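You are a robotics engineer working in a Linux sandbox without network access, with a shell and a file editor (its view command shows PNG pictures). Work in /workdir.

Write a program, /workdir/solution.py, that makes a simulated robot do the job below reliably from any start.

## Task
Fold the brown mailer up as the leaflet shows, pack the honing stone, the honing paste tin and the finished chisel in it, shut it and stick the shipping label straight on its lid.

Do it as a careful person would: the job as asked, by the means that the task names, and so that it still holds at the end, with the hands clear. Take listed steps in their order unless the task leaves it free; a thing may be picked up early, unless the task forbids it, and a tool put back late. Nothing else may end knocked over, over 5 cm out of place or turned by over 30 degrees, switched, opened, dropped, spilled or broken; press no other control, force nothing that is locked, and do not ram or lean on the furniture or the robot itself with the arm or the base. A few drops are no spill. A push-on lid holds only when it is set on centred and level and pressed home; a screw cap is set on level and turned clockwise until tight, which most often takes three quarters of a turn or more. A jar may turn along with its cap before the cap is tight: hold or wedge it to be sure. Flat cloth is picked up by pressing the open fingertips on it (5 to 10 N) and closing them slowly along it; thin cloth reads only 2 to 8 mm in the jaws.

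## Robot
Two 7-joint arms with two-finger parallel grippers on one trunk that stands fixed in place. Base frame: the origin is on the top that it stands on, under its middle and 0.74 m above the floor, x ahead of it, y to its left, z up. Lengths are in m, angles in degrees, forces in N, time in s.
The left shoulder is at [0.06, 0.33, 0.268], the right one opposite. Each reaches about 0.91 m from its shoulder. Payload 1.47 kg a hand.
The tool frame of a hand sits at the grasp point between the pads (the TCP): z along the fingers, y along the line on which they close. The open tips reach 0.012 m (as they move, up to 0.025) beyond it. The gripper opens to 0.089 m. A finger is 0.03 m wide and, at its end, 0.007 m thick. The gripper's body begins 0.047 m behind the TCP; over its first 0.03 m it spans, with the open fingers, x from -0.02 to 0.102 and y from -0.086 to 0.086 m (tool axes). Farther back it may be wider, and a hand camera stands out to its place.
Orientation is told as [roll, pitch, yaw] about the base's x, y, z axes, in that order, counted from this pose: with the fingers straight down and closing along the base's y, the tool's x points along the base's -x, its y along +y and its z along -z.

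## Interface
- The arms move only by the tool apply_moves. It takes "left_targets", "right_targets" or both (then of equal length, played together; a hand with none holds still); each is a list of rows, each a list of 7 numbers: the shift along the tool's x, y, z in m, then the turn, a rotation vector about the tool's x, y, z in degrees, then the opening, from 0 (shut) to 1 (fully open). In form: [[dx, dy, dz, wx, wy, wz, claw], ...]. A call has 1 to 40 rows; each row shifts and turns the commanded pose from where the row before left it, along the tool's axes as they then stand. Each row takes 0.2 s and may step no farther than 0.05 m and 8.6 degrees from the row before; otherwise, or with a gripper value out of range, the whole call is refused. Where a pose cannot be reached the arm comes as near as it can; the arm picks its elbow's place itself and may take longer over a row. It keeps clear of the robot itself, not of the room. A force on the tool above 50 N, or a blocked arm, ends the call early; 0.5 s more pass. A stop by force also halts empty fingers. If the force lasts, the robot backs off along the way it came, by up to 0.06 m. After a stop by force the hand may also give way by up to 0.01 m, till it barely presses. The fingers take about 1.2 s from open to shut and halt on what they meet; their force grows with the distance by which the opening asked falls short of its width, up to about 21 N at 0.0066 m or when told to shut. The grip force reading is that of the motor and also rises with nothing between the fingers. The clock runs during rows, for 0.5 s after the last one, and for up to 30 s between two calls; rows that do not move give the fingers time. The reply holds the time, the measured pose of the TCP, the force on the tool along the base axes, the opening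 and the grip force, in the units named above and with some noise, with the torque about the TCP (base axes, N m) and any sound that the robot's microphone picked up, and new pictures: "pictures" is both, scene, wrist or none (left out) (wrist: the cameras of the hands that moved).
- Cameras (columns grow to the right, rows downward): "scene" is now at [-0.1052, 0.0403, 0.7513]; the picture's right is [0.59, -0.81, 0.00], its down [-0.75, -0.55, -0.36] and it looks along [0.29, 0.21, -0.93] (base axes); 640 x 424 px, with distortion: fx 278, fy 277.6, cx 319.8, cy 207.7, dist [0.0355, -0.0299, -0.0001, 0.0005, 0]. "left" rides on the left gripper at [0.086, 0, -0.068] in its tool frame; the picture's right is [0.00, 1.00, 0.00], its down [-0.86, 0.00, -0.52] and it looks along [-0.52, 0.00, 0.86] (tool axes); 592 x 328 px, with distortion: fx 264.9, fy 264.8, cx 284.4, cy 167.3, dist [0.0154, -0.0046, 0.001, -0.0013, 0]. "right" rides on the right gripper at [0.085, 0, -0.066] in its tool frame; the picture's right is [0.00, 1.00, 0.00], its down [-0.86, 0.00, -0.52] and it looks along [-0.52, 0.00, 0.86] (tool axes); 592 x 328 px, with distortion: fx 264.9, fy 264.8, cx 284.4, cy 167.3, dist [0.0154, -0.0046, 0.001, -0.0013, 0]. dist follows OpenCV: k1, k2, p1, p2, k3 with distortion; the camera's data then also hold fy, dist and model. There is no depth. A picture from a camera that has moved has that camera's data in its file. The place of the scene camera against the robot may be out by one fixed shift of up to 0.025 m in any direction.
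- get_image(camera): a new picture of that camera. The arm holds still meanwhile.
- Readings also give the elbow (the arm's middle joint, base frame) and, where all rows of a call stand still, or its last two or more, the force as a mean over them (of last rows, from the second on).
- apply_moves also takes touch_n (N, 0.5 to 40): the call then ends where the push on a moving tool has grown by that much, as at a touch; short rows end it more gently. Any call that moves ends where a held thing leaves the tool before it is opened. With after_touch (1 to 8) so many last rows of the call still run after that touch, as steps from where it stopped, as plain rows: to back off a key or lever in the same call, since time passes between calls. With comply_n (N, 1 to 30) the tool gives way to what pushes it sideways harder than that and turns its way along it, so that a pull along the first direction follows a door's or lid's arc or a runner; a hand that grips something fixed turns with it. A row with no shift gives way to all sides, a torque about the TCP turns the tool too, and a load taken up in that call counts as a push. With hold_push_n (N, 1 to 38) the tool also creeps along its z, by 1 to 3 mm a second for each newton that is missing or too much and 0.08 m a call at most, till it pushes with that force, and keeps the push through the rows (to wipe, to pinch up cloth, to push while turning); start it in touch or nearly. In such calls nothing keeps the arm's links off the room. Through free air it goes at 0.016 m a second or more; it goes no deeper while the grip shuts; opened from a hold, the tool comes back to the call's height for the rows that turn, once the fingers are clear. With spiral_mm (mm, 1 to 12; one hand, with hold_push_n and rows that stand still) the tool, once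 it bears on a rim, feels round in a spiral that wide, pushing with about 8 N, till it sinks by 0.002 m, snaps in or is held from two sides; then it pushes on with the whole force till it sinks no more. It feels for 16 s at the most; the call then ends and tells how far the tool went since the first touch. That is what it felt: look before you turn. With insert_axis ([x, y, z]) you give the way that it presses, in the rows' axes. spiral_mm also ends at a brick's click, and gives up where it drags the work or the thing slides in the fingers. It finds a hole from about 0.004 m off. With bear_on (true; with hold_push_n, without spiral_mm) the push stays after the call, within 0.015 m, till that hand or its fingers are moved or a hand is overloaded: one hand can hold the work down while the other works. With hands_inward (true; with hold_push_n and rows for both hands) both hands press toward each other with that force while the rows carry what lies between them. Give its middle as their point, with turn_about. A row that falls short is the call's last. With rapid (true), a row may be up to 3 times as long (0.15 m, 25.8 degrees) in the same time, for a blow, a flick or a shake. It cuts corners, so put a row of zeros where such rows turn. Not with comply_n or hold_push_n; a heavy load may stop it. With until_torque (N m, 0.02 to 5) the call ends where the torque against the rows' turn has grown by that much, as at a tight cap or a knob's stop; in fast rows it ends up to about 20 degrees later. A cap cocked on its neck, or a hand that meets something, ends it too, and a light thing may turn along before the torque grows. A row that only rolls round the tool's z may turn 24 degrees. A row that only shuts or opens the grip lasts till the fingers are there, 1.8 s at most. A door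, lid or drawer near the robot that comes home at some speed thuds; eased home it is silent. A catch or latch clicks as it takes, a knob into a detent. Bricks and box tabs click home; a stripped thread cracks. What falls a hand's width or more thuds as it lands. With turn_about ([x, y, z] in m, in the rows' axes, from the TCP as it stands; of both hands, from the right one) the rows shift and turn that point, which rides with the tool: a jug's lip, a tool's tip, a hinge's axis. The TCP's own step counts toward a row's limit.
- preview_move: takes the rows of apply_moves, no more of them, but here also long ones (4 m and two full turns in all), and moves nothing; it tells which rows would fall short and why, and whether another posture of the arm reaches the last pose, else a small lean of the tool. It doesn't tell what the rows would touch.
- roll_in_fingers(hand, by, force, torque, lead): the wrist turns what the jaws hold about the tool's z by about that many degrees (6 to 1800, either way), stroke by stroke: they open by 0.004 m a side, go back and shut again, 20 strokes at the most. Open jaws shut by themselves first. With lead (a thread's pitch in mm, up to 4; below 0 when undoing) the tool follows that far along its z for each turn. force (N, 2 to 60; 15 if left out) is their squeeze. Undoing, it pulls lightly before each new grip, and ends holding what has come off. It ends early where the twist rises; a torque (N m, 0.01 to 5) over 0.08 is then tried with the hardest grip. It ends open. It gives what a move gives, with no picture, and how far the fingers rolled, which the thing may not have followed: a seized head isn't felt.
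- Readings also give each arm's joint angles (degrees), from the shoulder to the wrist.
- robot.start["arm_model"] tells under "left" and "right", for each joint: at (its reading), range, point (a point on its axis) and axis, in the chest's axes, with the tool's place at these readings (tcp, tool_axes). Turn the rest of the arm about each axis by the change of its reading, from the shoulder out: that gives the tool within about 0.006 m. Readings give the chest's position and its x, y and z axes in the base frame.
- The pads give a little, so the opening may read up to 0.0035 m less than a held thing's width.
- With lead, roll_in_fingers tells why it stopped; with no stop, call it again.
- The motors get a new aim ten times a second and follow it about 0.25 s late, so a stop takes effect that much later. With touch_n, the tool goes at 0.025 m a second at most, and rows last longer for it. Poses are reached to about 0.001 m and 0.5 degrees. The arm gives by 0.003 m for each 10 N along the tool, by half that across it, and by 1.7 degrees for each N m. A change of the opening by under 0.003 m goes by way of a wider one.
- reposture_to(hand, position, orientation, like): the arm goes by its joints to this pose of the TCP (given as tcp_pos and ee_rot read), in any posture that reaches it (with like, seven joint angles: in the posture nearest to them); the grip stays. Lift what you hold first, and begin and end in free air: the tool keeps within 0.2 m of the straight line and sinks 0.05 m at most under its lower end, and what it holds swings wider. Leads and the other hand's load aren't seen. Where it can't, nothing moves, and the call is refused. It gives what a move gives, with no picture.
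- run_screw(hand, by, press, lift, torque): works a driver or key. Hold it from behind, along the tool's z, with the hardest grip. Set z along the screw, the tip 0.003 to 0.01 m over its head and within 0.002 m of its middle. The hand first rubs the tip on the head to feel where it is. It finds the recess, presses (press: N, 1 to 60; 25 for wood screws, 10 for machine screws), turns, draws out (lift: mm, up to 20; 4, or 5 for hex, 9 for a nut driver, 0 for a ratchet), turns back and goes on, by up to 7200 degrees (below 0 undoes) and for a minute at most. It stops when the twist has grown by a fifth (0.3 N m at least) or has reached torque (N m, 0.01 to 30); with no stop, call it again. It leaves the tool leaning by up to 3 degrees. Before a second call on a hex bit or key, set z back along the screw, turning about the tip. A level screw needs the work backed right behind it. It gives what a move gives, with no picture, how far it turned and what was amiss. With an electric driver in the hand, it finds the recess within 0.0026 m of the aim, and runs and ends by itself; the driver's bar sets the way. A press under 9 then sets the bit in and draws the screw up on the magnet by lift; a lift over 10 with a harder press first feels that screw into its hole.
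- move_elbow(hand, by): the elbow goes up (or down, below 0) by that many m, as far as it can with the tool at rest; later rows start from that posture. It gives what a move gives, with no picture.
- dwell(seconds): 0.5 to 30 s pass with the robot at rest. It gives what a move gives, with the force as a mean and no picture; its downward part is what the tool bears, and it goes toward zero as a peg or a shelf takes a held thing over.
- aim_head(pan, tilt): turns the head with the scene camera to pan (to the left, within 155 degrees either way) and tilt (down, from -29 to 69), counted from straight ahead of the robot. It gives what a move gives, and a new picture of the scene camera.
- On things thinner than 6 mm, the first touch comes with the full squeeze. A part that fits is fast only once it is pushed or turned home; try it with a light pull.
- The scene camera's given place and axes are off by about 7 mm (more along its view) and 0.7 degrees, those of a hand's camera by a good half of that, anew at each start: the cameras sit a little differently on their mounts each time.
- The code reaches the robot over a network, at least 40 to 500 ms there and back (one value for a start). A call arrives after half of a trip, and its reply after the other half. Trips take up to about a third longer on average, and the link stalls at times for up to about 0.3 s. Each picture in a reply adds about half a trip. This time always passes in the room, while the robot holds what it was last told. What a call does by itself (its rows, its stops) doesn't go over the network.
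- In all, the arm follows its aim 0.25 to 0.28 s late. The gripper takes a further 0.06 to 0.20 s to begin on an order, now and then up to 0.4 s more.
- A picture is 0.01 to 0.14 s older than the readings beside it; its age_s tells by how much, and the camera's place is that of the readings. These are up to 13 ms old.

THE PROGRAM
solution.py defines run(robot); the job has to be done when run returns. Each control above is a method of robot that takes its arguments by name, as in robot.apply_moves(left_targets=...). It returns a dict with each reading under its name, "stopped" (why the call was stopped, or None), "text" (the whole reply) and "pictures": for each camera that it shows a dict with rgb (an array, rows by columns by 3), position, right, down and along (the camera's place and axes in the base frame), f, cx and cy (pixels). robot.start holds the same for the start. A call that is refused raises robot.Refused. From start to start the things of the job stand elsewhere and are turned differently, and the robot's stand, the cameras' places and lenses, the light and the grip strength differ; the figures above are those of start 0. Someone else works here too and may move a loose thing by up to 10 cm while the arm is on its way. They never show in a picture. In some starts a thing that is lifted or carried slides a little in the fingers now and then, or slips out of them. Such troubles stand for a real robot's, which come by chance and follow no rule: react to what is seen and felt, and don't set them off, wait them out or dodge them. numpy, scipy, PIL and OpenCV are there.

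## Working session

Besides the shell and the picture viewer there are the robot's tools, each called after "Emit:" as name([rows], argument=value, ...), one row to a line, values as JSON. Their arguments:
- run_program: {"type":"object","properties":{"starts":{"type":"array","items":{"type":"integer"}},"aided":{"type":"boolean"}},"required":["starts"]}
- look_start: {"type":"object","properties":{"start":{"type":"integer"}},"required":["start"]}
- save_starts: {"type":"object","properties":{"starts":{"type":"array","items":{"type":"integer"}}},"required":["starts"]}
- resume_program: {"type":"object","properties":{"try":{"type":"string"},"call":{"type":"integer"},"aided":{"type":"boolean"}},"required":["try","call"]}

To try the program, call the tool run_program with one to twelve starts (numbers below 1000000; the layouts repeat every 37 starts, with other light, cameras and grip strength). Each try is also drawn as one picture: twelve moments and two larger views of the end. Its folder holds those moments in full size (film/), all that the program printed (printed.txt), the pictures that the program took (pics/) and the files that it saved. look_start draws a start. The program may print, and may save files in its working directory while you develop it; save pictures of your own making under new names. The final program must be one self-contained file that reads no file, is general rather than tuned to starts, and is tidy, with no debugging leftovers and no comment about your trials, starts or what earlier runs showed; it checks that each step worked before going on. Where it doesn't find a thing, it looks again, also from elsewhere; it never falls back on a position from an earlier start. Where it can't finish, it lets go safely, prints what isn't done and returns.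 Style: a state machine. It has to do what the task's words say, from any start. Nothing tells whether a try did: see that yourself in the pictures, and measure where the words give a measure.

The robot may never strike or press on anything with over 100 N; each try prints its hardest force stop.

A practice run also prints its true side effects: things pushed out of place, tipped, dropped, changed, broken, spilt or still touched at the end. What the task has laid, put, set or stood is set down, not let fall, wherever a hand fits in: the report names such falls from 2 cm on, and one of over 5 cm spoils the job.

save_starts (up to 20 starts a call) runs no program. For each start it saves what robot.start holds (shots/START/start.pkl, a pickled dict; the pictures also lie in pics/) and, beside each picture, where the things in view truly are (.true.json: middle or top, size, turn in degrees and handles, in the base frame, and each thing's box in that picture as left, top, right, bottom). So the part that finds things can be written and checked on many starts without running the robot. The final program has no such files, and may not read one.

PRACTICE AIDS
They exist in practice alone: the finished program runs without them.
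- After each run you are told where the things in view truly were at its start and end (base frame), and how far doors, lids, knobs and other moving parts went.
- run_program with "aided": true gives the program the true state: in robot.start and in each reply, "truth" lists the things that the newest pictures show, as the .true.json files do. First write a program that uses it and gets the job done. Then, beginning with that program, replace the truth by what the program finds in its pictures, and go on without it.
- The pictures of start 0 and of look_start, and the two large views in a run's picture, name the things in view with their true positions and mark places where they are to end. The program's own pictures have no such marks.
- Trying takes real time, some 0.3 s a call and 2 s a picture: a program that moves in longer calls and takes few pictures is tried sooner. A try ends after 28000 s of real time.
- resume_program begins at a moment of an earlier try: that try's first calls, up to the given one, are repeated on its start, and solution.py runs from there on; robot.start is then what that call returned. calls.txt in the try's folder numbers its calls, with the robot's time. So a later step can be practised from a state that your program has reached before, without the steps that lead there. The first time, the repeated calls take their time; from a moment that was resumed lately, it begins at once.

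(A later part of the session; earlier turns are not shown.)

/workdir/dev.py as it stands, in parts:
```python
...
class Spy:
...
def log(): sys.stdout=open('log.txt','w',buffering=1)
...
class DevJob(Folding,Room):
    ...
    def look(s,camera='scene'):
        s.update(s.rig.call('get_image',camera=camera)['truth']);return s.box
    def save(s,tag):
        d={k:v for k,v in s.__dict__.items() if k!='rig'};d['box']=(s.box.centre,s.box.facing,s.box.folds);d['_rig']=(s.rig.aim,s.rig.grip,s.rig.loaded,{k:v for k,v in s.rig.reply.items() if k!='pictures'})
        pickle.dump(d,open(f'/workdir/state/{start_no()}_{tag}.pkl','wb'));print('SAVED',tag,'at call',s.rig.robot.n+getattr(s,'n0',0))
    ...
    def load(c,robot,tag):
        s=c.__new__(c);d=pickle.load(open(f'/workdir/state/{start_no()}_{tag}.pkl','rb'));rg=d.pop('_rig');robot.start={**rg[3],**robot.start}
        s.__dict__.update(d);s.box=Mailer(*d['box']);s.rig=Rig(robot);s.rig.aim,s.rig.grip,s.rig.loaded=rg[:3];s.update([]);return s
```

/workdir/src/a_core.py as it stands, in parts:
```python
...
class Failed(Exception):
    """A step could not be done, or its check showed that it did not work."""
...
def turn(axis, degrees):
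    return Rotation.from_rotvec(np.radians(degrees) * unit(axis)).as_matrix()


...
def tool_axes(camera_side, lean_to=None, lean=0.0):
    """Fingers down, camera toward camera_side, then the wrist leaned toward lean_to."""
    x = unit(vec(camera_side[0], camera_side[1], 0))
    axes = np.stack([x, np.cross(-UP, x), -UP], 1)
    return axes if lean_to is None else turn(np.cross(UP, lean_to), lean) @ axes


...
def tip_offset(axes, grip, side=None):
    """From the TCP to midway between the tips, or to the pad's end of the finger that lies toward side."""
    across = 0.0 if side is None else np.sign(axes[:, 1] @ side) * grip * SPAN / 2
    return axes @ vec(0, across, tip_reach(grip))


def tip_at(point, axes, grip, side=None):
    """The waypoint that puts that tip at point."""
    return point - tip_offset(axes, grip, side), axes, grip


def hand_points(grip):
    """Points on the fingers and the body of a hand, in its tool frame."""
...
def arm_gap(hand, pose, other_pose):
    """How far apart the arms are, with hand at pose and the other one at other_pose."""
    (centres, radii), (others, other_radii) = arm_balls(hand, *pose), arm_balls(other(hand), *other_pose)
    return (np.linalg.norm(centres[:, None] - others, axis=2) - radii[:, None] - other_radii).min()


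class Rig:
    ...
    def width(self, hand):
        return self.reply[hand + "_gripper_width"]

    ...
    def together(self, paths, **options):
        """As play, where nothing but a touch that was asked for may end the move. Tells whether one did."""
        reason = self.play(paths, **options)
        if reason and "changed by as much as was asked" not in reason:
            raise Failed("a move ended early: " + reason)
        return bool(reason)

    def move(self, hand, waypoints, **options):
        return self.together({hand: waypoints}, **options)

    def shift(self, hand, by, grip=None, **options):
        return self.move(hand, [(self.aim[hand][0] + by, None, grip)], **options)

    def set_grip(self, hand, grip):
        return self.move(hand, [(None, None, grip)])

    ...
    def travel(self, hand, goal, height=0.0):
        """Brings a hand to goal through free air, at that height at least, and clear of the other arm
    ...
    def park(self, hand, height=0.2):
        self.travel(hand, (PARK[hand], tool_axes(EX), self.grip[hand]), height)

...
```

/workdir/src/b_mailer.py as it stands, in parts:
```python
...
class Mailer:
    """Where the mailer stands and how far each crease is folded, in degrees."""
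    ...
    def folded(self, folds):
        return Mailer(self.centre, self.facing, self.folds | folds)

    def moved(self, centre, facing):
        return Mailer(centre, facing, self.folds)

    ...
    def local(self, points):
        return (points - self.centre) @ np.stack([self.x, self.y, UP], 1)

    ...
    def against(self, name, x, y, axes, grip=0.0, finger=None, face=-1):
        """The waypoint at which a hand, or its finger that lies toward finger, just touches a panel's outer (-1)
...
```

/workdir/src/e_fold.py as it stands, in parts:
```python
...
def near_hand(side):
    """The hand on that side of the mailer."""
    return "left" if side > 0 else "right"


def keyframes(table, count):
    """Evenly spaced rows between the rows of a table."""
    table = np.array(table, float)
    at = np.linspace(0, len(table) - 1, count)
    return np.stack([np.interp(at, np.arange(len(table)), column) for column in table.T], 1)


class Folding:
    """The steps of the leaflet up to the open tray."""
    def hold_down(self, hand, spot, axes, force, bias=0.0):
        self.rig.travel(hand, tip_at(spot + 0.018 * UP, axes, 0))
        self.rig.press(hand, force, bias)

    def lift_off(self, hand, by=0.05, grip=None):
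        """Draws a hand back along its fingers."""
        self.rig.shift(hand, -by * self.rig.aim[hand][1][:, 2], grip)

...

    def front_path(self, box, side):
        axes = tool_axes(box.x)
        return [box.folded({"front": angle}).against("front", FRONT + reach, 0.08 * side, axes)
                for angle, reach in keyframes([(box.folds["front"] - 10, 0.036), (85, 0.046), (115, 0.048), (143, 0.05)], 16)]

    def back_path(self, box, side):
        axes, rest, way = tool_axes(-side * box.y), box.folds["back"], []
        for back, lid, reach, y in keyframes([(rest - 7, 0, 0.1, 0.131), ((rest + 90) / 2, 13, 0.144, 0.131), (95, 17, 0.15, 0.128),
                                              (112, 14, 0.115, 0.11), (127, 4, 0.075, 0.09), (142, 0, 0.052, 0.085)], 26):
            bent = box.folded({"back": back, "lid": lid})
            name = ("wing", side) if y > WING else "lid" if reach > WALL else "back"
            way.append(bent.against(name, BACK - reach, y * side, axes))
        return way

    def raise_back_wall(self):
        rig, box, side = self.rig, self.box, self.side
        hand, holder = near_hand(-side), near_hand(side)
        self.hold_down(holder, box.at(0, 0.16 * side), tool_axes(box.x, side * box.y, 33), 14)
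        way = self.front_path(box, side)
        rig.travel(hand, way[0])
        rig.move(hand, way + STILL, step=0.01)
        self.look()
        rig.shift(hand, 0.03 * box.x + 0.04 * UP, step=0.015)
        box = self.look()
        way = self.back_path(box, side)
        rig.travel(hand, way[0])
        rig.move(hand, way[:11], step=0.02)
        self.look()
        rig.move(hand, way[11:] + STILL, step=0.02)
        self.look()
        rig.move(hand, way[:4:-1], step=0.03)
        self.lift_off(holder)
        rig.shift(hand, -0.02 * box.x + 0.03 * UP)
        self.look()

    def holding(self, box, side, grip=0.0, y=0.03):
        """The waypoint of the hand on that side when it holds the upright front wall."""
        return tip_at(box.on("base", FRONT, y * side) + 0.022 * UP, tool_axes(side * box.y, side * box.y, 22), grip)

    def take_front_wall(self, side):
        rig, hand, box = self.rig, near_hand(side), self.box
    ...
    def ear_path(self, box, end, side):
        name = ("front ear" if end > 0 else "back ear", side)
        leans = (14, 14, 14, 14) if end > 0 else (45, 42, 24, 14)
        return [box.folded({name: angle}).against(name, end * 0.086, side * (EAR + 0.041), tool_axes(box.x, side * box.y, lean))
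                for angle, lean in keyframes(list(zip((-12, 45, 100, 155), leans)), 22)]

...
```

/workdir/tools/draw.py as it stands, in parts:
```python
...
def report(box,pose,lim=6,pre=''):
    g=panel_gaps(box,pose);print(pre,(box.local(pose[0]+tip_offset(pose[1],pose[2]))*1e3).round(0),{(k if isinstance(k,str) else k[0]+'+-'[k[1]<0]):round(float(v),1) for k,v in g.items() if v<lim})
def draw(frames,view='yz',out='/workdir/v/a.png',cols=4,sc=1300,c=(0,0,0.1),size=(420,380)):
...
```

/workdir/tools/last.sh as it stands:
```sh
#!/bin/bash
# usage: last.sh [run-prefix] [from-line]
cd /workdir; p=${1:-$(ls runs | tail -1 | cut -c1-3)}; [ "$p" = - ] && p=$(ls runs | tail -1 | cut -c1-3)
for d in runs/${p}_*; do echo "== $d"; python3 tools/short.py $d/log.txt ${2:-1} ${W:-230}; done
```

```bash
cd /workdir && python3 - <<'E'
p='/workdir/src/e_fold.py';s=open(p).read()
i=s.index("    def front_path(self")
s=s[:i]+'''    def front_path(self, box, side):
        axes = tool_axes(box.x)
        return [box.folded({"front": angle}).against("front", FRONT + reach, 0.08 * side, axes)
                for angle, reach in keyframes([(box.folds["front"] - 10, 0.036), (85, 0.046), (118, 0.048), (152, 0.05)], 16)]

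    def back_path(self, box, side):
        axes, rest, way = tool_axes(side * box.y), box.folds["back"], []
        for back, lid, reach, y in keyframes([(rest - 8, 0, 0.115, 0.131), ((rest + 85) / 2, 13, 0.146, 0.131), (85, 17, 0.15, 0.131),
                                              (107, 20, 0.14, 0.126), (120, 12, 0.1, 0.104), (131, 4, 0.066, 0.088),
                                              (152, 0, 0.052, 0.085)], 25):
            bent = box.folded({"back": back, "lid": lid})
            name = ("wing", side) if y > WING + 0.007 else "lid" if reach > WALL else "back"
            way.append(bent.against(name, BACK - reach, y * side, axes))
        return way

    def raise_back_wall(self):
        rig, box, side = self.rig, self.box, self.side
        hand, holder = near_hand(-side), near_hand(side)
        self.hold_down(holder, box.at(0.01, 0.2 * side), tool_axes(box.x, side * box.y, 36), 14)
        way = self.front_path(box, side)
        rig.travel(hand, way[0])
        rig.move(hand, way[:12], step=0.015)
        rig.move(hand, way[12:], step=0.005, touch_n=8)
        self.look()
        rig.shift(hand, 0.03 * box.x + 0.04 * UP, step=0.015)
        box = self.look()
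        way = self.back_path(box, side)
        rig.travel(hand, way[0])
        for k in (0, 7, 14):
            rig.move(hand, way[k:k + 7], step=0.02)
            self.look()
        rig.move(hand, way[21:], step=0.005, touch_n=8)
        self.look()
        rig.move(hand, way[20:3:-1], step=0.03)
        self.lift_off(holder)
        rig.shift(hand, -0.02 * box.x + 0.03 * UP)
        self.look()

    @staticmethod
    def holding(box, side, angle, pitch=0.0, grip=0.0):
        """The waypoint of the hand on that side when it holds the front wall at that angle,
        with the base tipped up about its back crease by pitch."""
        place, axes, _ = tip_at(box.on("base", FRONT, 0.03 * side) + arc(box.x, angle, 0.024),
                                turn(box.y, 90 - angle) @ tool_axes(side * box.y, side * box.y, 22), grip)
        crease, rotation = box.on("base", BACK, 0), turn(-box.y, pitch)
        return crease + rotation @ (place - crease), rotation @ axes, grip

    def take_front_wall(self, side):
        rig, hand, box = self.rig, near_hand(side), self.box
        place, axes, grip = self.holding(box, side, box.folds["front"], grip=0.4)
        rig.travel(hand, (place - 0.065 * axes[:, 2], axes, grip))
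        rig.move(hand, [(place,)], step=0.02)
        rig.set_grip(hand, 0)
        if rig.width(hand) < 0.001:
            raise Failed("the front wall was not caught")
        self.held = side
        return self.look()

    def carry(self, goal):
        """Slides the mailer to goal by the front wall."""
        box = self.box
        way = [self.holding(box.moved(box.centre + (goal.centre - box.centre) * part, box.facing + (goal.facing - box.facing) * part),
                            self.held, box.folds["front"]) for part in np.linspace(0, 1, 6)]
        self.rig.move(near_hand(self.held), [(place + 0.002 * UP, axes) for place, axes, _ in way] + way[-1:], step=0.025, swing=5)
        self.box = box.moved(goal.centre, goal.facing)
        return self.look()

    def leave_front_wall(self):
        self.rig.set_grip(near_hand(self.held), 0.4)
        self.lift_off(near_hand(self.held), 0.07)

    def ear_path(self, box, end, side):
        name = ("front ear" if end > 0 else "back ear", side)
        leans = (14, 14, 14, 14) if end > 0 else (45, 42, 24, 14)
        return [box.folded({name: angle}).against(name, end * 0.086, side * (EAR + 0.041), tool_axes(box.x, side * box.y, lean))
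                for angle, lean in keyframes(list(zip((-12, 45, 100, 162), leans)), 22)]

    def fold_ears(self, side):
        rig, hand = self.rig, near_hand(side)
        for end in (1, -1):
            way = self.ear_path(self.box, end, side)
            rig.travel(hand, (way[0][0] - 0.06 * way[0][1][:, 2], *way[0][1:]))
            rig.move(hand, way[:1], step=0.02)
            rig.move(hand, way + STILL, step=0.015)
            self.look()
            rig.move(hand, way[:-7:-1])
            self.lift_off(hand, 0.065)
            self.look()

    def side_path(self, box, side):
        """The inner finger lifts the side, lays it over the ears and rolls its end down, while the outer one backs the wall."""
        way, inward = [], -side * box.y
        for outer, top, inner, reach, lean, grip in keyframes([
                (14, 6, 6, 0.04, 45, 0), (50, 8, 8, 0.04, 42, 0), (88, 10, 10, 0.04, 32, 0.3),
                (91, 45, 15, 0.041, 30, 0.72), (91, 70, 20, 0.041, 26, 0.72)], 21):
            bent = box.folded({("outer", side): outer, ("top", side): top, ("inner", side): inner})
            way.append(bent.against(("inner", side), 0.014, side * (INNER + reach), tool_axes(box.x, -inward, lean), grip, inward))
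        for down, reach, lean in keyframes([(8, 0.041, 24), (35, 0.042, 17), (62, 0.044, 8), (88, 0.046, 0)], 16):
            bent = box.folded({("outer", side): 90, ("top", side): 90, ("inner", side): down})
            tip = bent.on(("inner", side), 0.014, side * (INNER + reach), -CARD / 2)
            grip = (SIDE + CARD / 2 - side * box.local(tip)[1]) / cos(lean) / SPAN
            way.append(tip_at(tip, tool_axes(box.x, -inward, lean), grip, inward))
        return way

    def fold_side(self, side):
        rig, hand, holder, box = self.rig, near_hand(side), near_hand(-side), self.box
        way, rest = self.side_path(box, side), min(box.folds["front"], 90)
        below = tip_at(box.at(0.014, side * (SIDE_REACH - 0.016), 0.02), way[0][1], 0)
        rig.travel(hand, (below[0] + 0.03 * side * box.y + 0.004 * UP, *below[1:]))
        lift = [self.holding(box, -side, rest - pitch * (rest < 85) / 2, pitch) for pitch in np.linspace(0, 35, 8)]
        rig.move(holder, lift)
        rig.move(hand, [below], step=0.015)
        self.look()
        rig.together({holder: lift[::-1], hand: [(below[0] + (way[0][0] - below[0]) * part,) for part in np.linspace(0, 1, 8) ** 2]})
        self.look()
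        rig.move(hand, way[:6], step=0.02)
        self.look()
        rig.move(hand, way[6:11], step=0.02)
        self.look()
        rig.move(holder, [self.holding(box, -side, 90)], swing=5)
        for k in range(11, 37, 5):
            rig.move(hand, way[k:k + 5], step=0.015)
            self.look()
        rig.set_grip(hand, 0)
        self.look()
        rig.set_grip(hand, 0.35)
        self.lift_off(hand, 0.08)
        self.look()
'''
open(p,'w').write(s)
E
cat > v/t.py <<'E'
import sys;sys.path.insert(0,'/workdir/tools')
from draw import *
F=Folding();box=Mailer((0.345,0.1),0,{'front':73,'back':30});side=-1
hold=tip_at(box.at(0.01,0.2*side,0.003),tool_axes(box.x,side*box.y,36),0)
kf=keyframes([(22,0),(57.5,13),(85,17),(107,20),(120,12),(131,4),(152,0)],25)
fr=[]
for w,(b,l) in zip(F.back_path(box,side),kf):
    bb=box.folded({'back':b,'lid':l});report(bb,w,12,f"{b:.0f} {l:.0f} gap {arm_gap('left',w,hold)*1e3:.0f}");fr.append((bb,[w,hold]))
print([round(arm_gap('left',w,hold)*1e3) for w in F.front_path(box,side)])
box=Mailer((0.345,0.1),0,{'front':75,'back':72,'lid':10,('front ear',1):85,('back ear',1):85})
for k,w in enumerate(F.side_path(box,1)):
    if k%3==0: print(k,(box.local(w[0]+tip_offset(w[1],w[2],-box.y))*1e3).round(0),round(w[2],2),round(arm_gap('left',w,F.holding(box,-1,90))*1e3),round((w[0]+hand_points(w[2])@w[1].T)[:,2].min()*1e3))
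draw(fr[::3][:8],'xz',c=(-0.05,0,0.14),sc=1000)
E
python3 v/t.py
```

```text
22 0 gap 139 [-230. -131.   45.] {'wing-': -1.1}
31 3 gap 122 [-213. -131.   67.] {'wing-': -1.3}
40 6 gap 107 [-195. -131.   91.] {'tuck': 9.7, 'wing-': -1.4}
49 10 gap 92 [-172. -131.  113.] {'wing-': -0.1}
58 13 gap 78 [-144. -131.  133.] {'tuck': 10.1, 'wing-': -0.7}
64 14 gap 71 [-124. -131.  141.] {'tuck': 10.1, 'wing-': -0.4}
71 15 gap 66 [-103. -131.  146.] {'wing-': -0.0}
78 16 gap 63 [ -82. -131.  150.] {'tuck': 11.5, 'wing-': -0.0}
85 17 gap 63 [ -61. -131.  152.] {'tuck': 9.6, 'wing-': -0.0}
90 18 gap 63 [ -46. -130.  148.] {'tuck': 11.5, 'wing-': 0.0}
96 18 gap 55 [ -30. -128.  143.] {'tuck': 11.0, 'wing-': 0.0}
102 19 gap 48 [ -16. -127.  136.] {'tuck': 6.4, 'wing-': 0.0}
107 20 gap 42 [  -3. -126.  128.] {'tuck': 8.4, 'wing-': -0.0}
110 18 gap 38 [  -4. -120.  117.] {'lid': 7.2, 'tuck': 8.0, 'wing-': 0.0}
114 16 gap 33 [  -5. -115.  107.] {'lid': 2.0, 'tuck': 9.5, 'wing-': 0.0}
117 14 gap 30 [  -7. -109.   97.] {'lid': 0.1, 'tuck': 11.1, 'wing-': -0.0}
120 12 gap 28 [ -10. -104.   88.] {'lid': -0.0, 'tuck': 10.5, 'wing-': -0.0}
123 10 gap 27 [ -13. -100.   79.] {'lid': 0.0, 'wing-': 0.0}
126 8 gap 27 [-16. -96.  71.] {'lid': -0.0, 'wing-': -0.0}
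128 6 gap 28 [-19. -92.  63.] {'back': 10.8, 'lid': 0.0, 'wing-': 0.0}
131 4 gap 27 [-22. -88.  55.] {'back': 4.8, 'lid': -0.0, 'back ear-': 7.7, 'wing-': -0.0}
136 3 gap 19 [-18. -87.  46.] {'back': -0.0, 'lid': -1.0, 'back ear-': 2.9, 'wing-': -0.9}
142 2 gap 15 [-16. -86.  39.] {'back': 0.0, 'lid': -1.5, 'back ear-': 2.2, 'wing-': -0.6}
147 1 gap 13 [-18. -86.  36.] {'back': 0.0, 'lid': 1.7, 'back ear-': 3.1, 'wing-': 3.0}
152 0 gap 10 [-18. -85.  30.] {'back': 0.0, 'lid': 3.8, 'back ear-': 3.6, 'wing-': 5.2}
[94, 92, 90, 89, 87, 86, 83, 82, 79, 76, 74, 71, 68, 65, 63, 59]
0 [ 14. 226.  22.] 0.0 236 18
3 [ 14. 201.  64.] 0.0 214 60
6 [ 14. 165.  97.] 0.06 176 89
9 [ 14. 118. 111.] 0.24 127 96
12 [ 14.  86. 106.] 0.47 96 81
15 [14. 67. 90.] 0.72 72 55
18 [14. 61. 77.] 0.72 64 45
21 [14. 61. 60.] 0.6 62 36
24 [14. 63. 49.] 0.56 62 30
27 [14. 68. 38.] 0.48 63 25
30 [14. 76. 29.] 0.38 64 22
33 [14. 87. 22.] 0.26 69 20
36 [14. 98. 19.] 0.13 68 19
```

```bash
cd /workdir && cat >> src/e_fold.py <<'E'

    def bend_lid_back(self, side):
        """Makes room above the tray."""
        rig, hand, box = self.rig, near_hand(side), self.box
        way = [box.folded({"lid": angle}).against("tuck", -0.278, 0.04 * side, tool_axes(box.x), face=1)
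               for angle in np.linspace(box.folds["lid"] + 8, -42, 9)]
        rig.travel(hand, way[0])
        rig.move(hand, way + way[-2::-1], step=0.03)
        self.lift_off(hand, 0.04)
        self.look()
E
cat > solution.py <<'E'
import sys; sys.path.insert(0,'/workdir')
from dev import *
def run(robot):
    log();j=DevJob.load(Spy(robot),'front');j.n0=34;t0=time.time()
    try:
        j.raise_back_wall();j.save('back')
        home=Mailer((0.345,0.1),0)
        for s in SIDES:
            j.rig.park(near_hand(s))
            j.take_front_wall(-s)
            j.carry(Mailer((0.39,0.1),-10*s))
            j.fold_ears(s)
            j.carry(home)
            if s>0: j.leave_front_wall()
            j.save(f'ears{s}')
        j.fold_side(-1);j.save('side')
    except Failed as e: print('FAILED',e)
    print(time.time()-t0)
E
```

```text
(no output)
```

Emit:
resume_program(try="036_start33", call=34, aided=true)

```text
start 33: the program ran to its end; ended at 220 s after 97 calls; force stops 0; side effects: pk box front is still touched; pk box left side is still touched; pk box left inner is still touched; picture: runs/037_start33/film.png
truly, at the start (base frame, m): brown mailer middle [0.321, 0.116, 0.002], turned 90.0 degrees; honing stone middle [0.418, -0.334, 0.009], turned -102.0 degrees; brown mailer inside top [0.317, 0.116, 0.003], turned 90.0 degrees; honing paste tin middle [0.411, -0.218, 0.009], turned -25.0 degrees; finished chisel middle [0.256, -0.209, 0.01], turned -154.0 degrees; shipping label middle [0.162, 0.565, 0.075], turned 71.0 degrees; brown mailer right front ear middle [0.412, 0.248, 0.002], turned to -0.0 degrees (shut 90.0, open 0.0); brown mailer right outer wall middle [0.321, 0.256, 0.002], turned to 0.0 degrees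 (shut 90.0, open 0.0); brown mailer right wall top middle [0.321, 0.29, 0.002], turned to 0.0 degrees (shut 90.0, open 0.0); brown mailer left inner wall middle [0.32, -0.094, 0.002], turned to 0.0 degrees (shut 90.0, open 0.0); brown mailer right inner wall middle [0.321, 0.325, 0.002], turned to 0.0 degrees (shut 90.0, open 0.0); brown mailer front wall middle [0.413, 0.115, 0.002], turned to 0.0 degrees (shut 90.0, open 0.0); brown mailer left wall top middle [0.32, -0.059, 0.002], turned to 0.0 degrees (shut 90.0, open 0.0); brown mailer left front ear middle [0.412, -0.017, 0.002], turned to -0.0 degrees (shut 90.0, open 0.0); brown mailer right back ear middle [0.229, 0.248, 0.002], turned to 0.0 degrees (shut 90.0, open 0.0); brown mailer left outer wall middle [0.32, -0.024, 0.002], turned to 0.0 degrees (shut 90.0, open 0.0)
truly, at the end (base frame, m): brown mailer middle [0.349, 0.099, 0.002], turned 91.0 degrees; honing stone middle [0.418, -0.334, 0.009], turned -102.0 degrees; brown mailer inside top [0.345, 0.099, 0.003], turned 91.0 degrees; honing paste tin middle [0.411, -0.218, 0.009], turned -25.0 degrees; finished chisel middle [0.256, -0.209, 0.01], turned -154.0 degrees; brown mailer left inner wall middle [0.35, 0.021, 0.061], turned to 102.1 degrees (shut 90.0, open 0.0); brown mailer left wall top middle [0.35, -0.008, 0.068], turned to 7.6 degrees (shut 90.0, open 0.0); brown mailer front wall middle [0.411, 0.1, 0.033], turned to 90.0 degrees (shut 90.0, open 0.0); brown mailer left outer wall middle [0.35, -0.009, 0.033], turned to 90.3 degrees (shut 90.0, open 0.0); brown mailer left front ear middle [0.384, -0.006, 0.032], turned to 89.9 degrees (shut 90.0, open 0.0); brown mailer left back ear middle [0.3, -0.006, 0.041], turned to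 90.4 degrees (shut 90.0, open 0.0); brown mailer right front ear middle [0.382, 0.206, 0.032], turned to 85.8 degrees (shut 90.0, open 0.0); brown mailer back wall middle [0.273, 0.098, 0.03], turned to 62.7 degrees (shut 90.0, open 0.0); brown mailer right outer wall middle [0.348, 0.239, 0.002], turned to 0.2 degrees (shut 90.0, open 0.0); brown mailer right back ear middle [0.297, 0.207, 0.041], turned to 81.6 degrees (shut 90.0, open 0.0); brown mailer left lid wing middle [0.237, -0.023, 0.114], turned to 1.3 degrees (shut 90.0, open 0.0)
truly, parts that move: brown mailer right front ear turns from 90 (shut) to 0 (open) degrees: -0 at the start, -1.5 to 163.2 on the way, 85.8 at the end; brown mailer right outer wall turns from 90 (shut) to 0 (open) degrees: 0 at the start, 0 to 0.5 on the way, 0.2 at the end; brown mailer right wall top turns from 90 (shut) to 0 (open) degrees: 0 at the start, 0 to 0 on the way, -0 at the end; brown mailer left inner wall turns from 90 (shut) to 0 (open) degrees: 0 at the start, 0 to 103 on the way, 102.1 at the end; brown mailer right inner wall turns from 90 (shut) to 0 (open) degrees: 0 at the start, 0 to 0 on the way, -0 at the end; brown mailer front wall turns from 90 (shut) to 0 (open) degrees: 0 at the start, 0 to 134.7 on the way, 90 at the end; brown mailer left wall top turns from 90 (shut) to 0 (open) degrees: 0 at the start, -0.4 to 40.9 on the way, 7.6 at the end; brown mailer left front ear turns from 90 (shut) to 0 (open) degrees: -0 at the start, -1.5 to 161.2 on the way, 89.9 at the end
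```

```bash
cd /workdir && W=220 tools/last.sh 037 1; ls runs/037_start33/pics | tr '\n' ' ' | sed 's/[0-9]*_scene.json//g'
```

```text
== runs/037_start33
#1 67s together:213<travel:277 r[395.2 -92.1 35.8] w0.0 ELBOW0.39 {front=47} box(348 117 2 10 0) 
#2 69s together:213<press:300 r[395.5 -92.9 25.2] F-0.8,-0.5,1.3 ELBOW0.39 row 5 (right hand): touch
#3 70s together:213<push:295 r[395.5 -93 24] F-2.8,-4.6,14 ELBOW0.39 
#4 71s together:213<push:295 r[395.4 -93.2 24] F0.2,1.9,14 ELBOW0.39 
#5 76s together:213<travel:277 l[489.9 57.9 47.2] w0.0 ELBOW0.39 {back=31} 
#6 78s together:213<raise_back_wall:132 l[410.3 45.4 72.7] F3.8,3.0,-0.1 r[393.1 -93.7 23.8] F-3.9,-1.7,14 ELBOW0.39 {front=108} box(326 111 6 16 2) 
#7 81s together:213<raise_back_wall:133 l[388.6 39.9 61.1] F2.6,2.0,3.2 ELBOW0.39 {-front ear=-2 front=135 +front ear=-2 lid=3} box(322 110 2 17 0) row 9 (left hand): touch
#8 0s look<raise_back_wall:134 pic 
#9 83s together:213<raise_back_wall:135 l[418 44.9 99.1] ELBOW0.39 {front=70} 
#10 0s look<raise_back_wall:136 pic 
#11 87s together:213<travel:277 l[142.5 -81.4 71.6] ELBOW0.39 
#12 90s together:213<raise_back_wall:140 l[261.4 -44.9 169.1] F-0.7,-0.4,1.6 ELBOW0.39 {-lid wing=3 lid=9 back=74} 
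#13 0s look<raise_back_wall:141 pic 
#14 93s together:213<raise_back_wall:140 l[353.3 -7.3 139.3] ELBOW0.39 {back=114} 
#15 0s look<raise_back_wall:141 pic 
#16 95s together:213<raise_back_wall:140 l[326 19.9 78.9] F-0.5,-1.0,2.3 ELBOW0.39 {-lid wing=1 lid=7 back=130} 
#17 0s look<raise_back_wall:141 pic 
#18 97s together:213<raise_back_wall:142 l[330.6 21.1 72.5] F-1.7,-0.6,3.4 ELBOW0.39 {-back ear=-3 back=137 +back ear=-3} row 6 (left hand): touch
#19 0s look<raise_back_wall:143 pic 
#20 101s together:213<raise_back_wall:144 l[224.6 -57.2 156.7] ELBOW0.39 {-back ear=-1 lid=5 back=69 +back ear=-1} 
#21 102s together:213<lift_off:26 r[399.9 -125.6 58.4] F0.6,-1.3,0.0 ELBOW0.39 
#22 103s together:213<raise_back_wall:146 l[205.4 -64 187.2] 
#23 0s look<raise_back_wall:147 pic 
SAVED back at call 57
#24 110s together:213<travel:277 l[362.5 480.4 240.9] 
#25 114s together:213<travel:277 r[433.1 80.6 102] w36.0 ELBOW0.44 
#26 115s together:213<take_front_wall:162 r[406.8 96.1 44.2] ELBOW0.42 
#27 117s together:213<set_grip:225 r[406.8 96 44.4] w2.8 ELBOW0.42 
#28 0s look<take_front_wall:167 pic 
#29 120s together:213<carry:174 r[458.5 49.5 45.6] ELBOW0.44 {back=66} box(389 99 2 -10 1) 
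#30 0s look<carry:176 pic 
#31 123s together:213<travel:277 l[521.9 240.1 102.4] 
#32 124s together:213<fold_ears:193 l[520.9 226.3 43.6] 
#33 130s together:213<fold_ears:194 l[446.2 166.7 56.6] {+front ear=163} 
#34 0s look<fold_ears:195 pic 
#35 132s together:213<fold_ears:196 l[436.8 193.9 62.3] {+front ear=120} 
#36 134s together:213<lift_off:26 l[438.5 210.5 126.2] {+front ear=86} 
#37 0s look<fold_ears:198 pic 
#38 136s together:213<travel:277 l[320.6 320.8 73.8] 
#39 138s together:213<fold_ears:193 l[314.4 280.2 31.9] 
#40 143s together:213<fold_ears:194 l[357.3 182.4 57.6] F0.7,1.4,0.6 {+back ear=156 front=69 back=61} 
#41 0s look<fold_ears:195 pic 
#42 145s together:213<fold_ears:196 l[375 208.2 62.8] {+back ear=114} 
#43 146s together:213<lift_off:26 l[378 231.4 124] {+back ear=82} 
#44 0s look<fold_ears:198 pic 
#45 148s together:213<carry:174 r[422.6 61.8 45.1] ELBOW0.44 box(345 99 3 0 0) 
#46 0s look<carry:176 pic 
#47 150s together:213<set_grip:225 r[423 62.1 44.9] w36.0 ELBOW0.44 
#48 151s together:213<lift_off:26 r[445.9 36.5 106.2] 
SAVED ears1 at call 82
#49 156s together:213<travel:277 r[359.6 -478.9 239.3] F-1.3,0.8,-0.3 ELBOW0.41 
#50 160s together:213<travel:277 l[449.3 162 102.4] w36.2 
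#51 161s together:213<take_front_wall:162 l[425.1 138.5 46.4] 
#52 163s together:213<set_grip:225 l[425 138.3 46.5] F0.9,0.0,1.3 w2.8 
#53 0s look<take_front_wall:167 pic 
#54 165s together:213<carry:174 l[463.3 152 46.1] F-2.1,0.4,4.9 box(391 100 2 10 0) 
#55 0s look<carry:176 pic 
#56 169s together:213<travel:277 r[525.8 -41.5 103.1] w0.1 ELBOW0.41 
#57 170s together:213<fold_ears:193 r[523 -26.3 46.4] ELBOW0.38 
#58 176s together:213<fold_ears:194 r[448.5 32.7 58] ELBOW0.40 {-front ear=161} 
#59 0s look<fold_ears:195 pic 
#60 178s together:213<fold_ears:196 r[439.5 4.9 63.3] ELBOW0.42 {-front ear=118} 
#61 179s together:213<lift_off:26 r[443.3 -9.6 128.1] ELBOW0.43 {-front ear=85} 
#62 0s look<fold_ears:198 pic 
#63 181s together:213<travel:277 r[319.5 -124.1 74.8] ELBOW0.32 
#64 182s together:213<fold_ears:193 r[312.9 -83.4 32.1] ELBOW0.32 
#65 187s together:213<fold_ears:194 l[463.6 152.3 46.1] F0.9,1.1,4.6 r[356.7 17.5 60.8] ELBOW0.43 {-back ear=159} 
#66 0s look<fold_ears:195 pic 
#67 189s together:213<fold_ears:196 r[373.4 -8.5 67.3] ELBOW0.40 
#68 190s together:213<lift_off:26 r[377.6 -32.4 129] ELBOW0.42 
#69 0s look<fold_ears:198 pic {-back ear=84}
#70 192s together:213<carry:174 l[426.5 139 46.3] F-0.2,0.1,5 box(347 100 2 0 0) 
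#71 0s look<carry:176 pic 
SAVED ears-1 at call 105
#72 194s together:213<travel:277 r[361.5 -169.3 40.4] ELBOW0.31 {back=57} 
#73 197s together:213<fold_side:221 l[391.5 138.9 118.9] {front=52} box(337 100 36 0 34) 
#74 198s together:213<fold_side:222 r[361.3 -139.5 36.5] F0.5,-3.2,-0.4 ELBOW0.32 {-inner=2 -wall top=2 -outer=2} 
#75 0s look<fold_side:223 pic 
#76 200s together:213<fold_side:224 l[427.7 139.5 46.1] F-1.0,1.2,5.0 r[361.1 -142.3 39.2] ELBOW0.31 {-inner=7 front=68 -wall top=8 -outer=13} box(348 100 2 0 0) 
#77 0s look<fold_side:225 pic 
#78 202s together:213<fold_side:226 r[359.6 -94 106.9] F-0.1,-1.4,0.0 ELBOW0.35 {-outer=52} 
#79 0s look<fold_side:227 pic 
#80 204s together:213<fold_side:228 r[361 -24.9 124.9] w26.5 ELBOW0.41 {-outer=92 -front ear=94 -back ear=93} 
#81 0s look<fold_side:229 pic 
#82 206s together:213<fold_side:230 l[411.2 139.6 49.5] F0.7,1.7,1.8 {front=90 -front ear=90 -back ear=91} box(350 100 2 0 0) 
#83 208s together:213<fold_side:232 l[410.7 139.6 49.5] F0.1,0.7,3.9 w3.2 r[360.9 -3.8 93.5] F0.2,-1.2,1.6 w63.8 ELBOW0.41 {-wall top=41 -inner=20 -back ear=97} 
#84 0s look<fold_side:233 pic 
#85 209s together:213<fold_side:232 r[360.7 4.7 76.1] F0.2,-1.4,8 w65.3 ELBOW0.42 {-wall top=19 -inner=69} 
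#86 0s look<fold_side:233 pic 
#87 211s together:213<fold_side:232 r[360.6 10.6 76.4] F-6,-6,32 w57.4 ELBOW0.43 {-inner=87 -wall top=9 -front ear=116 -back ear=95 back=60} 
#88 0s look<fold_side:233 pic 
#89 214s together:213<fold_side:232 r[360.7 13.4 73] F-5.0,1.6,42 w56.3 ELBOW0.44 {-inner=100 -wall top=5 -front ear=111 -back ear=94 back=62} 
#90 0s look<fold_side:233 pic 
#91 216s together:213<fold_side:232 l[409.7 134.5 49.4] F0.6,-7,1.5 r[361.1 13.3 63.6] F-0.1,18,28 w65.4 {-inner=103 -wall top=7 -outer=90 -front ear=90 -back ear=90} box(349 95 2 1 0) 
#92 0s look<fold_side:233 pic 
#93 217s together:213<fold_side:232 l[409.6 133.8 49.4] F-1.1,-8,3.7 r[361.2 13.2 62.3] F-1.4,19,27 w66.0 
#94 0s look<fold_side:233 pic 
#95 218s together:213<set_grip:225 r[361.2 13.2 61.9] F-1.0,19,26 w66.4 box(348 93 2 1 0) 
#96 0s look<fold_side:235 pic 
#97 220s together:213<set_grip:225 r[362.1 16.1 68.6] F-0.9,-3.7,7 w60.3 ELBOW0.45 box(349 99 2 1 0) right hand out of reach,approached as far as the arm can: row 1 (row 1: the arm cant take that pose from this posture; 
FAILED a move ended early: out of reach
249.58879566192627
 045_scene.png  056_scene.png  058_scene.png  062_scene.png  064_scene.png  066_scene.png  068_scene.png  073_scene.png  080_scene.png  082_scene.png  087_scene.png  090_scene.png  095_scene.png  098_scene.png  100_scene.png  108_scene.png  110_scene.png  115_scene.png  118_scene.png  122_scene.png  125_scene.png  127_scene.png  131_scene.png  133_scene.png  135_scene.png  137_scene.png  140_scene.png  142_scene.png  144_scene.png  146_scene.png  148_scene.png  150_scene.png  152_scene.png 
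```

```bash
cd /workdir/runs/037_start33/pics && python3 - <<'E'
import cv2,numpy as np
ims=[]
for n in ('131','135','137','140','142','144','146','150'):
    im=cv2.imread(f'{n}_scene.png')[60:260,260:500];ims.append(cv2.resize(im,None,fx=1.7,fy=1.7,interpolation=cv2.INTER_CUBIC))
cv2.imwrite('/workdir/v/a.png',np.vstack([np.hstack(ims[:4]),np.hstack(ims[4:])]))
E
```

```text
(no output)
```

View /workdir/v/a.png

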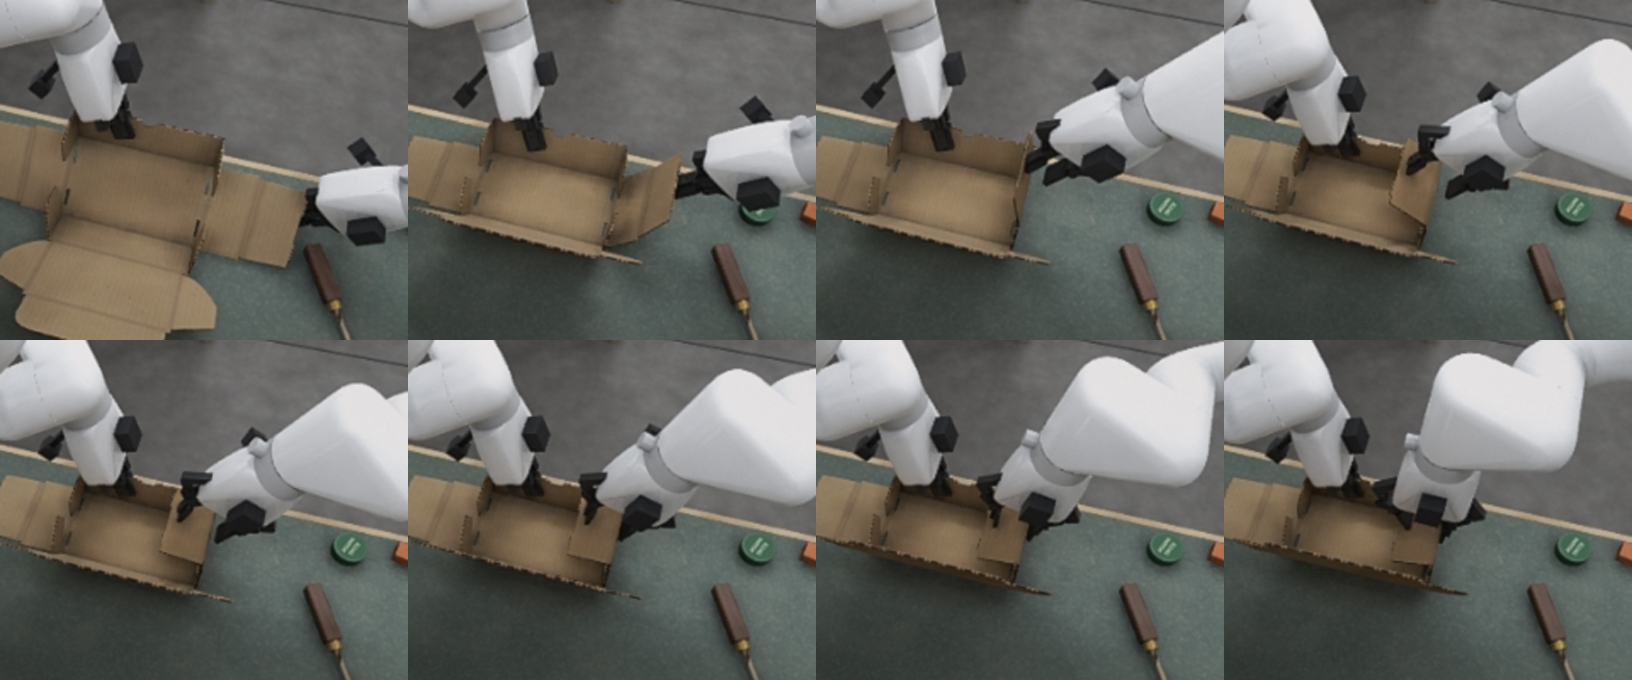

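```bash
cd /workdir && grep -E "^#(20|23|28|30|34|41|44|46|53|55|66|69|71|72|77|81|83|85|87|89|91) " runs/037_start33/log.txt | sed -E 's/together:[0-9]+<//; s/ELBOW[0-9.]+//g' | cut -c1-420; cat runs/037_start33/printed.txt | tail -5 | cut -c1-1500
```

```text
#20 101s raise_back_wall:144  l[224.6 -57.2 156.7] F=[-0.3, -0.3, -0.1] w=0.0 r[393.4 -93.5  23.9] F=[-3.7, -1.0, 14.0] w=0.0  {'-front ear': -1.4, '-back ear': -1.1, 'lid': 5.1, 'back': 69.4, 'front': 70.0, '+back ear': -1.1}[([0.323, 0.11, 0.002], 107.0, 0)] 
#23 0s look:70<raise_back_wall:147 get_image {'-lid wing': 1.5, '-front ear': -1.4, '-back ear': -1.1, 'lid': 5.1, 'back': 69.3, 'front': 70.0}[([0.323, 0.11, 0.002], 107.0, 0)] taken
#28 0s look:70<take_front_wall:167 get_image {'front': 70.0, '-front ear': -1.4, 'back': 68.8, '+front ear': -1.4, '-back ear': -1.1, 'lid': 5.0}[([0.323, 0.11, 0.002], 107.0, 0)] taken
#30 0s look:70<carry:176 get_image {'front': 69.2, '-front ear': -1.3, 'back': 66.3, '+front ear': -1.4, '-back ear': -1.1, 'lid': 4.8}[([0.389, 0.099, 0.002], 80.0, 1)] taken
#34 0s look:70<fold_ears:195 get_image {'+front ear': 163.2, 'front': 69.8, '-front ear': -1.3, '+back ear': -1.1, 'back': 65.2}[([0.389, 0.099, 0.002], 80.0, 1)] taken
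#41 0s look:70<fold_ears:195 get_image {'+back ear': 155.6, 'front': 69.1, '-front ear': -1.3, '+front ear': 85.9, 'lid': 4.7}[([0.388, 0.098, 0.002], 80.0, 1)] taken
#44 0s look:70<fold_ears:198 get_image {'front': 69.1, '+back ear': 81.9, '-front ear': -1.3, '+front ear': 85.9, 'lid': 4.6}[([0.389, 0.099, 0.002], 80.0, 1)] taken
#46 0s look:70<carry:176 get_image {'front': 68.6, '+front ear': 85.9, '-front ear': -1.3, '+back ear': 81.7, 'back': 60.2}[([0.345, 0.1, 0.003], 90.0, 1)] taken
#53 0s look:70<take_front_wall:167 get_image {'front': 68.5, '+front ear': 85.9, '+back ear': 81.7, '-front ear': -1.3, 'lid': 4.4}[([0.346, 0.1, 0.002], 90.0, 0)] taken
#55 0s look:70<carry:176 get_image {'front': 68.0, '+front ear': 85.9, '+back ear': 81.7, '-front ear': -1.3, 'lid': 4.4}[([0.391, 0.1, 0.002], 100.0, 0)] taken
#66 0s look:70<fold_ears:195 get_image {'front': 68.2, '+front ear': 85.8, '-lid wing': 1.4, '-front ear': 84.5, 'lid': 4.4, '+back ear': 81.7}[([0.392, 0.1, 0.002], 100.0, 0)] taken
#69 0s look:70<fold_ears:198 get_image {'front': 68.2, '+front ear': 85.8, '-lid wing': 1.4, '-back ear': 83.5, '-front ear': 84.5, '+back ear': 81.7}[([0.392, 0.1, 0.002], 100.0, 0)] taken
#71 0s look:70<carry:176 get_image {'front': 68.3, '+front ear': 85.8, '-front ear': 84.5, '-back ear': 83.3, '+back ear': 81.7, '-lid wing': 1.4}[([0.347, 0.1, 0.002], 90.0, 0)] taken
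#72 194s travel:277  l[426.5 139.   46.2] F=[0.6, 0.0, 4.2] w=2.8 r[ 361.5 -169.3   40.4] F=[0.0, -0.1, 0.4] w=0.1  {'front': 68.2, '+front ear': 85.8, '-front ear': 84.5, '+back ear': 81.7, 'back': 57.3}[([0.347, 0.1, 0.002], 90.0, 0)] 
#77 0s look:70<fold_side:225 get_image {'-inner': 7.1, 'front': 68.1, '-wall top': 7.9, '+front ear': 85.8, '-outer': 13.2, '-front ear': 84.5, '-back ear': 83.3, '+back ear': 81.6}[([0.348, 0.1, 0.002], 90.0, 0)] taken
#81 0s look:70<fold_side:229 get_image {'-inner': 6.2, 'front': 68.1, '-wall top': 7.0, '+front ear': 85.8, '-outer': 91.7, '-front ear': 93.8, '-back ear': 93.2, '-lid wing': 1.4, '+back ear': 81.6}[([0.349, 0.1, 0.002], 90.0, 0)] taken
#83 208s fold_side:232  l[410.7 139.6  49.5] F=[0.1, 0.7, 3.9] w=3.2 r[360.9  -3.8  93.5] F=[0.2, -1.2, 1.6] w=63.8  {'-wall top': 40.9, '-inner': 19.5, 'front': 89.9, '-outer': 90.4, '-front ear': 90.1, '+front ear': 85.8, '-back ear': 97.0, '+back ear': 81.6, '-lid wing': 1.3}[([0.349, 0.1, 0.002], 90.0, 0)] 
#85 209s fold_side:232  l[410.6 139.4  49.5] F=[0.6, 1.4, 3.2] w=3.2 r[360.7   4.7  76.1] F=[0.2, -1.4, 8.2] w=65.3  {'-wall top': 19.1, '-inner': 68.6, 'front': 89.9, '-outer': 90.4, '-front ear': 90.1, '-back ear': 95.8, '+front ear': 85.8, '+back ear': 81.6, 'back': 58.5, '-lid wing': 1.3}[([0.349, 0.1, 0.002], 90.0, 0)] 
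#87 211s fold_side:232  l[410.8 139.4  49.5] F=[1.5, 2.6, 3.5] w=3.0 r[360.6  10.6  76.4] F=[-5.6, -6.1, 32.0] w=57.4  {'-inner': 86.7, '-wall top': 8.6, 'front': 89.5, '-outer': 91.1, '-front ear': 115.7, '-back ear': 95.4, '+front ear': 85.8, '+back ear': 81.6, 'back': 59.8, '-lid wing': 1.3}[([0.349, 0.1, 0.002], 90.0, 0)] 
#89 214s fold_side:232  l[410.6 139.4  49.5] F=[1.0, 3.8, 2.6] w=3.0 r[360.7  13.4  73. ] F=[-5.0, 1.6, 42.1] w=56.3  {'-inner': 99.8, '-wall top': 5.0, 'front': 89.9, '-outer': 91.0, '-front ear': 111.2, '-back ear': 93.6, '+front ear': 85.8, 'back': 62.0, '+back ear': 81.6, '-lid wing': 1.3}[([0.349, 0.1, 0.002], 90.0, 0)] 
#91 216s fold_side:232  l[409.7 134.5  49.4] F=[0.6, -7.2, 1.5] w=3.2 r[361.1  13.3  63.6] F=[-0.1, 17.5, 28.3] w=65.4 {'-inner': 103.0, '-wall top': 6.8, '-outer': 90.1, 'front': 90.0, '-front ear': 89.7, '-back ear': 89.9, '+front ear': 85.8, '+back ear': 81.6, '-lid wing': 1.3}[([0.349, 0.095, 0.002], 91.0, 0)] 
```

```bash
cd /workdir && python3 - <<'E'
import json
d=json.load(open('shots/33/pics/000_scene.true.json'))
for t in (d if isinstance(d,list) else d['things']):
    if 'ear' in t['name'] or 'top' in t['name'] or 'inside' in t['name'] or t['name']=='brown mailer' or 'inner' in t['name']: print(t)
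E
ls runs/037_start33/film | tr '\n' ' '
```

```text
{'name': 'brown mailer', 'centre': [0.321, 0.116, 0.002], 'size': [0.216, 0.123, 0.003], 'yaw': 90.0, 'tilt': 0, 'foot_top_z': [0.0, 0.003], 'box': [286, 155, 377, 214]}
{'name': 'brown mailer inside', 'top': [0.317, 0.116, 0.003], 'size': [0.172, 0.096], 'yaw': 90.0}
{'name': 'brown mailer right front ear', 'centre': [0.412, 0.248, 0.002], 'handles': [[0.409, 0.27, 0.002]], 'moves': 'turns', 'axis': [1.0, 0.0, 0.0], 'pivot': [0.414, 0.22, 0.002], 'now': -0.0, 'shut_open': [90.0, 0.0], 'box': [283, 136, 308, 155]}
{'name': 'brown mailer right wall top', 'centre': [0.321, 0.29, 0.002], 'moves': 'turns', 'axis': [1.0, 0.0, 0.0], 'pivot': [0.321, 0.287, 0.002], 'now': 0.0, 'shut_open': [90.0, 0.0], 'box': [262, 150, 279, 187]}
{'name': 'brown mailer left inner wall', 'centre': [0.32, -0.094, 0.002], 'handles': [[0.32, -0.117, 0.002]], 'moves': 'turns', 'axis': [-1.0, 0.0, 0.0], 'pivot': [0.32, -0.063, 0.002], 'now': 0.0, 'shut_open': [90.0, 0.0], 'box': [395, 181, 426, 225]}
{'name': 'brown mailer right inner wall', 'centre': [0.321, 0.325, 0.002], 'handles': [[0.321, 0.348, 0.002]], 'moves': 'turns', 'axis': [1.0, 0.0, 0.0], 'pivot': [0.321, 0.294, 0.002], 'now': 0.0, 'shut_open': [90.0, 0.0], 'box': [240, 146, 276, 186]}
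{'name': 'brown mailer left wall top', 'centre': [0.32, -0.059, 0.002], 'moves': 'turns', 'axis': [-1.0, 0.0, 0.0], 'pivot': [0.32, -0.056, 0.002], 'now': 0.0, 'shut_open': [90.0, 0.0], 'box': [392, 180, 403, 220]}
{'name': 'brown mailer left front ear', 'centre': [0.412, -0.017, 0.002], 'handles': [[0.408, -0.039, 0.002]], 'moves': 'turns', 'axis': [-1.0, 0.0, 0.0], 'pivot': [0.414, 0.011, 0.002], 'now': -0.0, 'shut_open': [90.0, 0.0], 'box': [376, 155, 400, 177]}
{'name': 'brown mailer right back ear', 'centre': [0.229, 0.248, 0.002], 'handles': [[0.233, 0.27, 0.002]], 'moves': 'turns', 'axis': [1.0, 0.0, 0.0], 'pivot': [0.227, 0.221, 0.002], 'now': 0.0, 'shut_open': [90.0, 0.0], 'box': [261, 189, 287, 214]}
00_0s.png 01_34s.png 02_69s.png 03_83s.png 04_102s.png 05_130s.png 06_148s.png 07_179s.png 08_202s.png 09_210s.png 10_216s.png 11_220s.png 
```

```bash
cd /workdir/runs/037_start33/ && python3 - <<'E'
import cv2,numpy as np
ims=[]
for n in ('pics/137_scene','pics/140_scene','pics/142_scene','pics/144_scene','pics/146_scene','pics/152_scene'):
    im=cv2.imread(f'{n}.png')[120:220,320:430];ims.append(cv2.resize(im,None,fx=4.5,fy=4.5,interpolation=cv2.INTER_CUBIC))
cv2.imwrite('/workdir/v/a.png',np.vstack([np.hstack(ims[:3]),np.hstack(ims[3:])]))
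E
```

```text
(no output)
```

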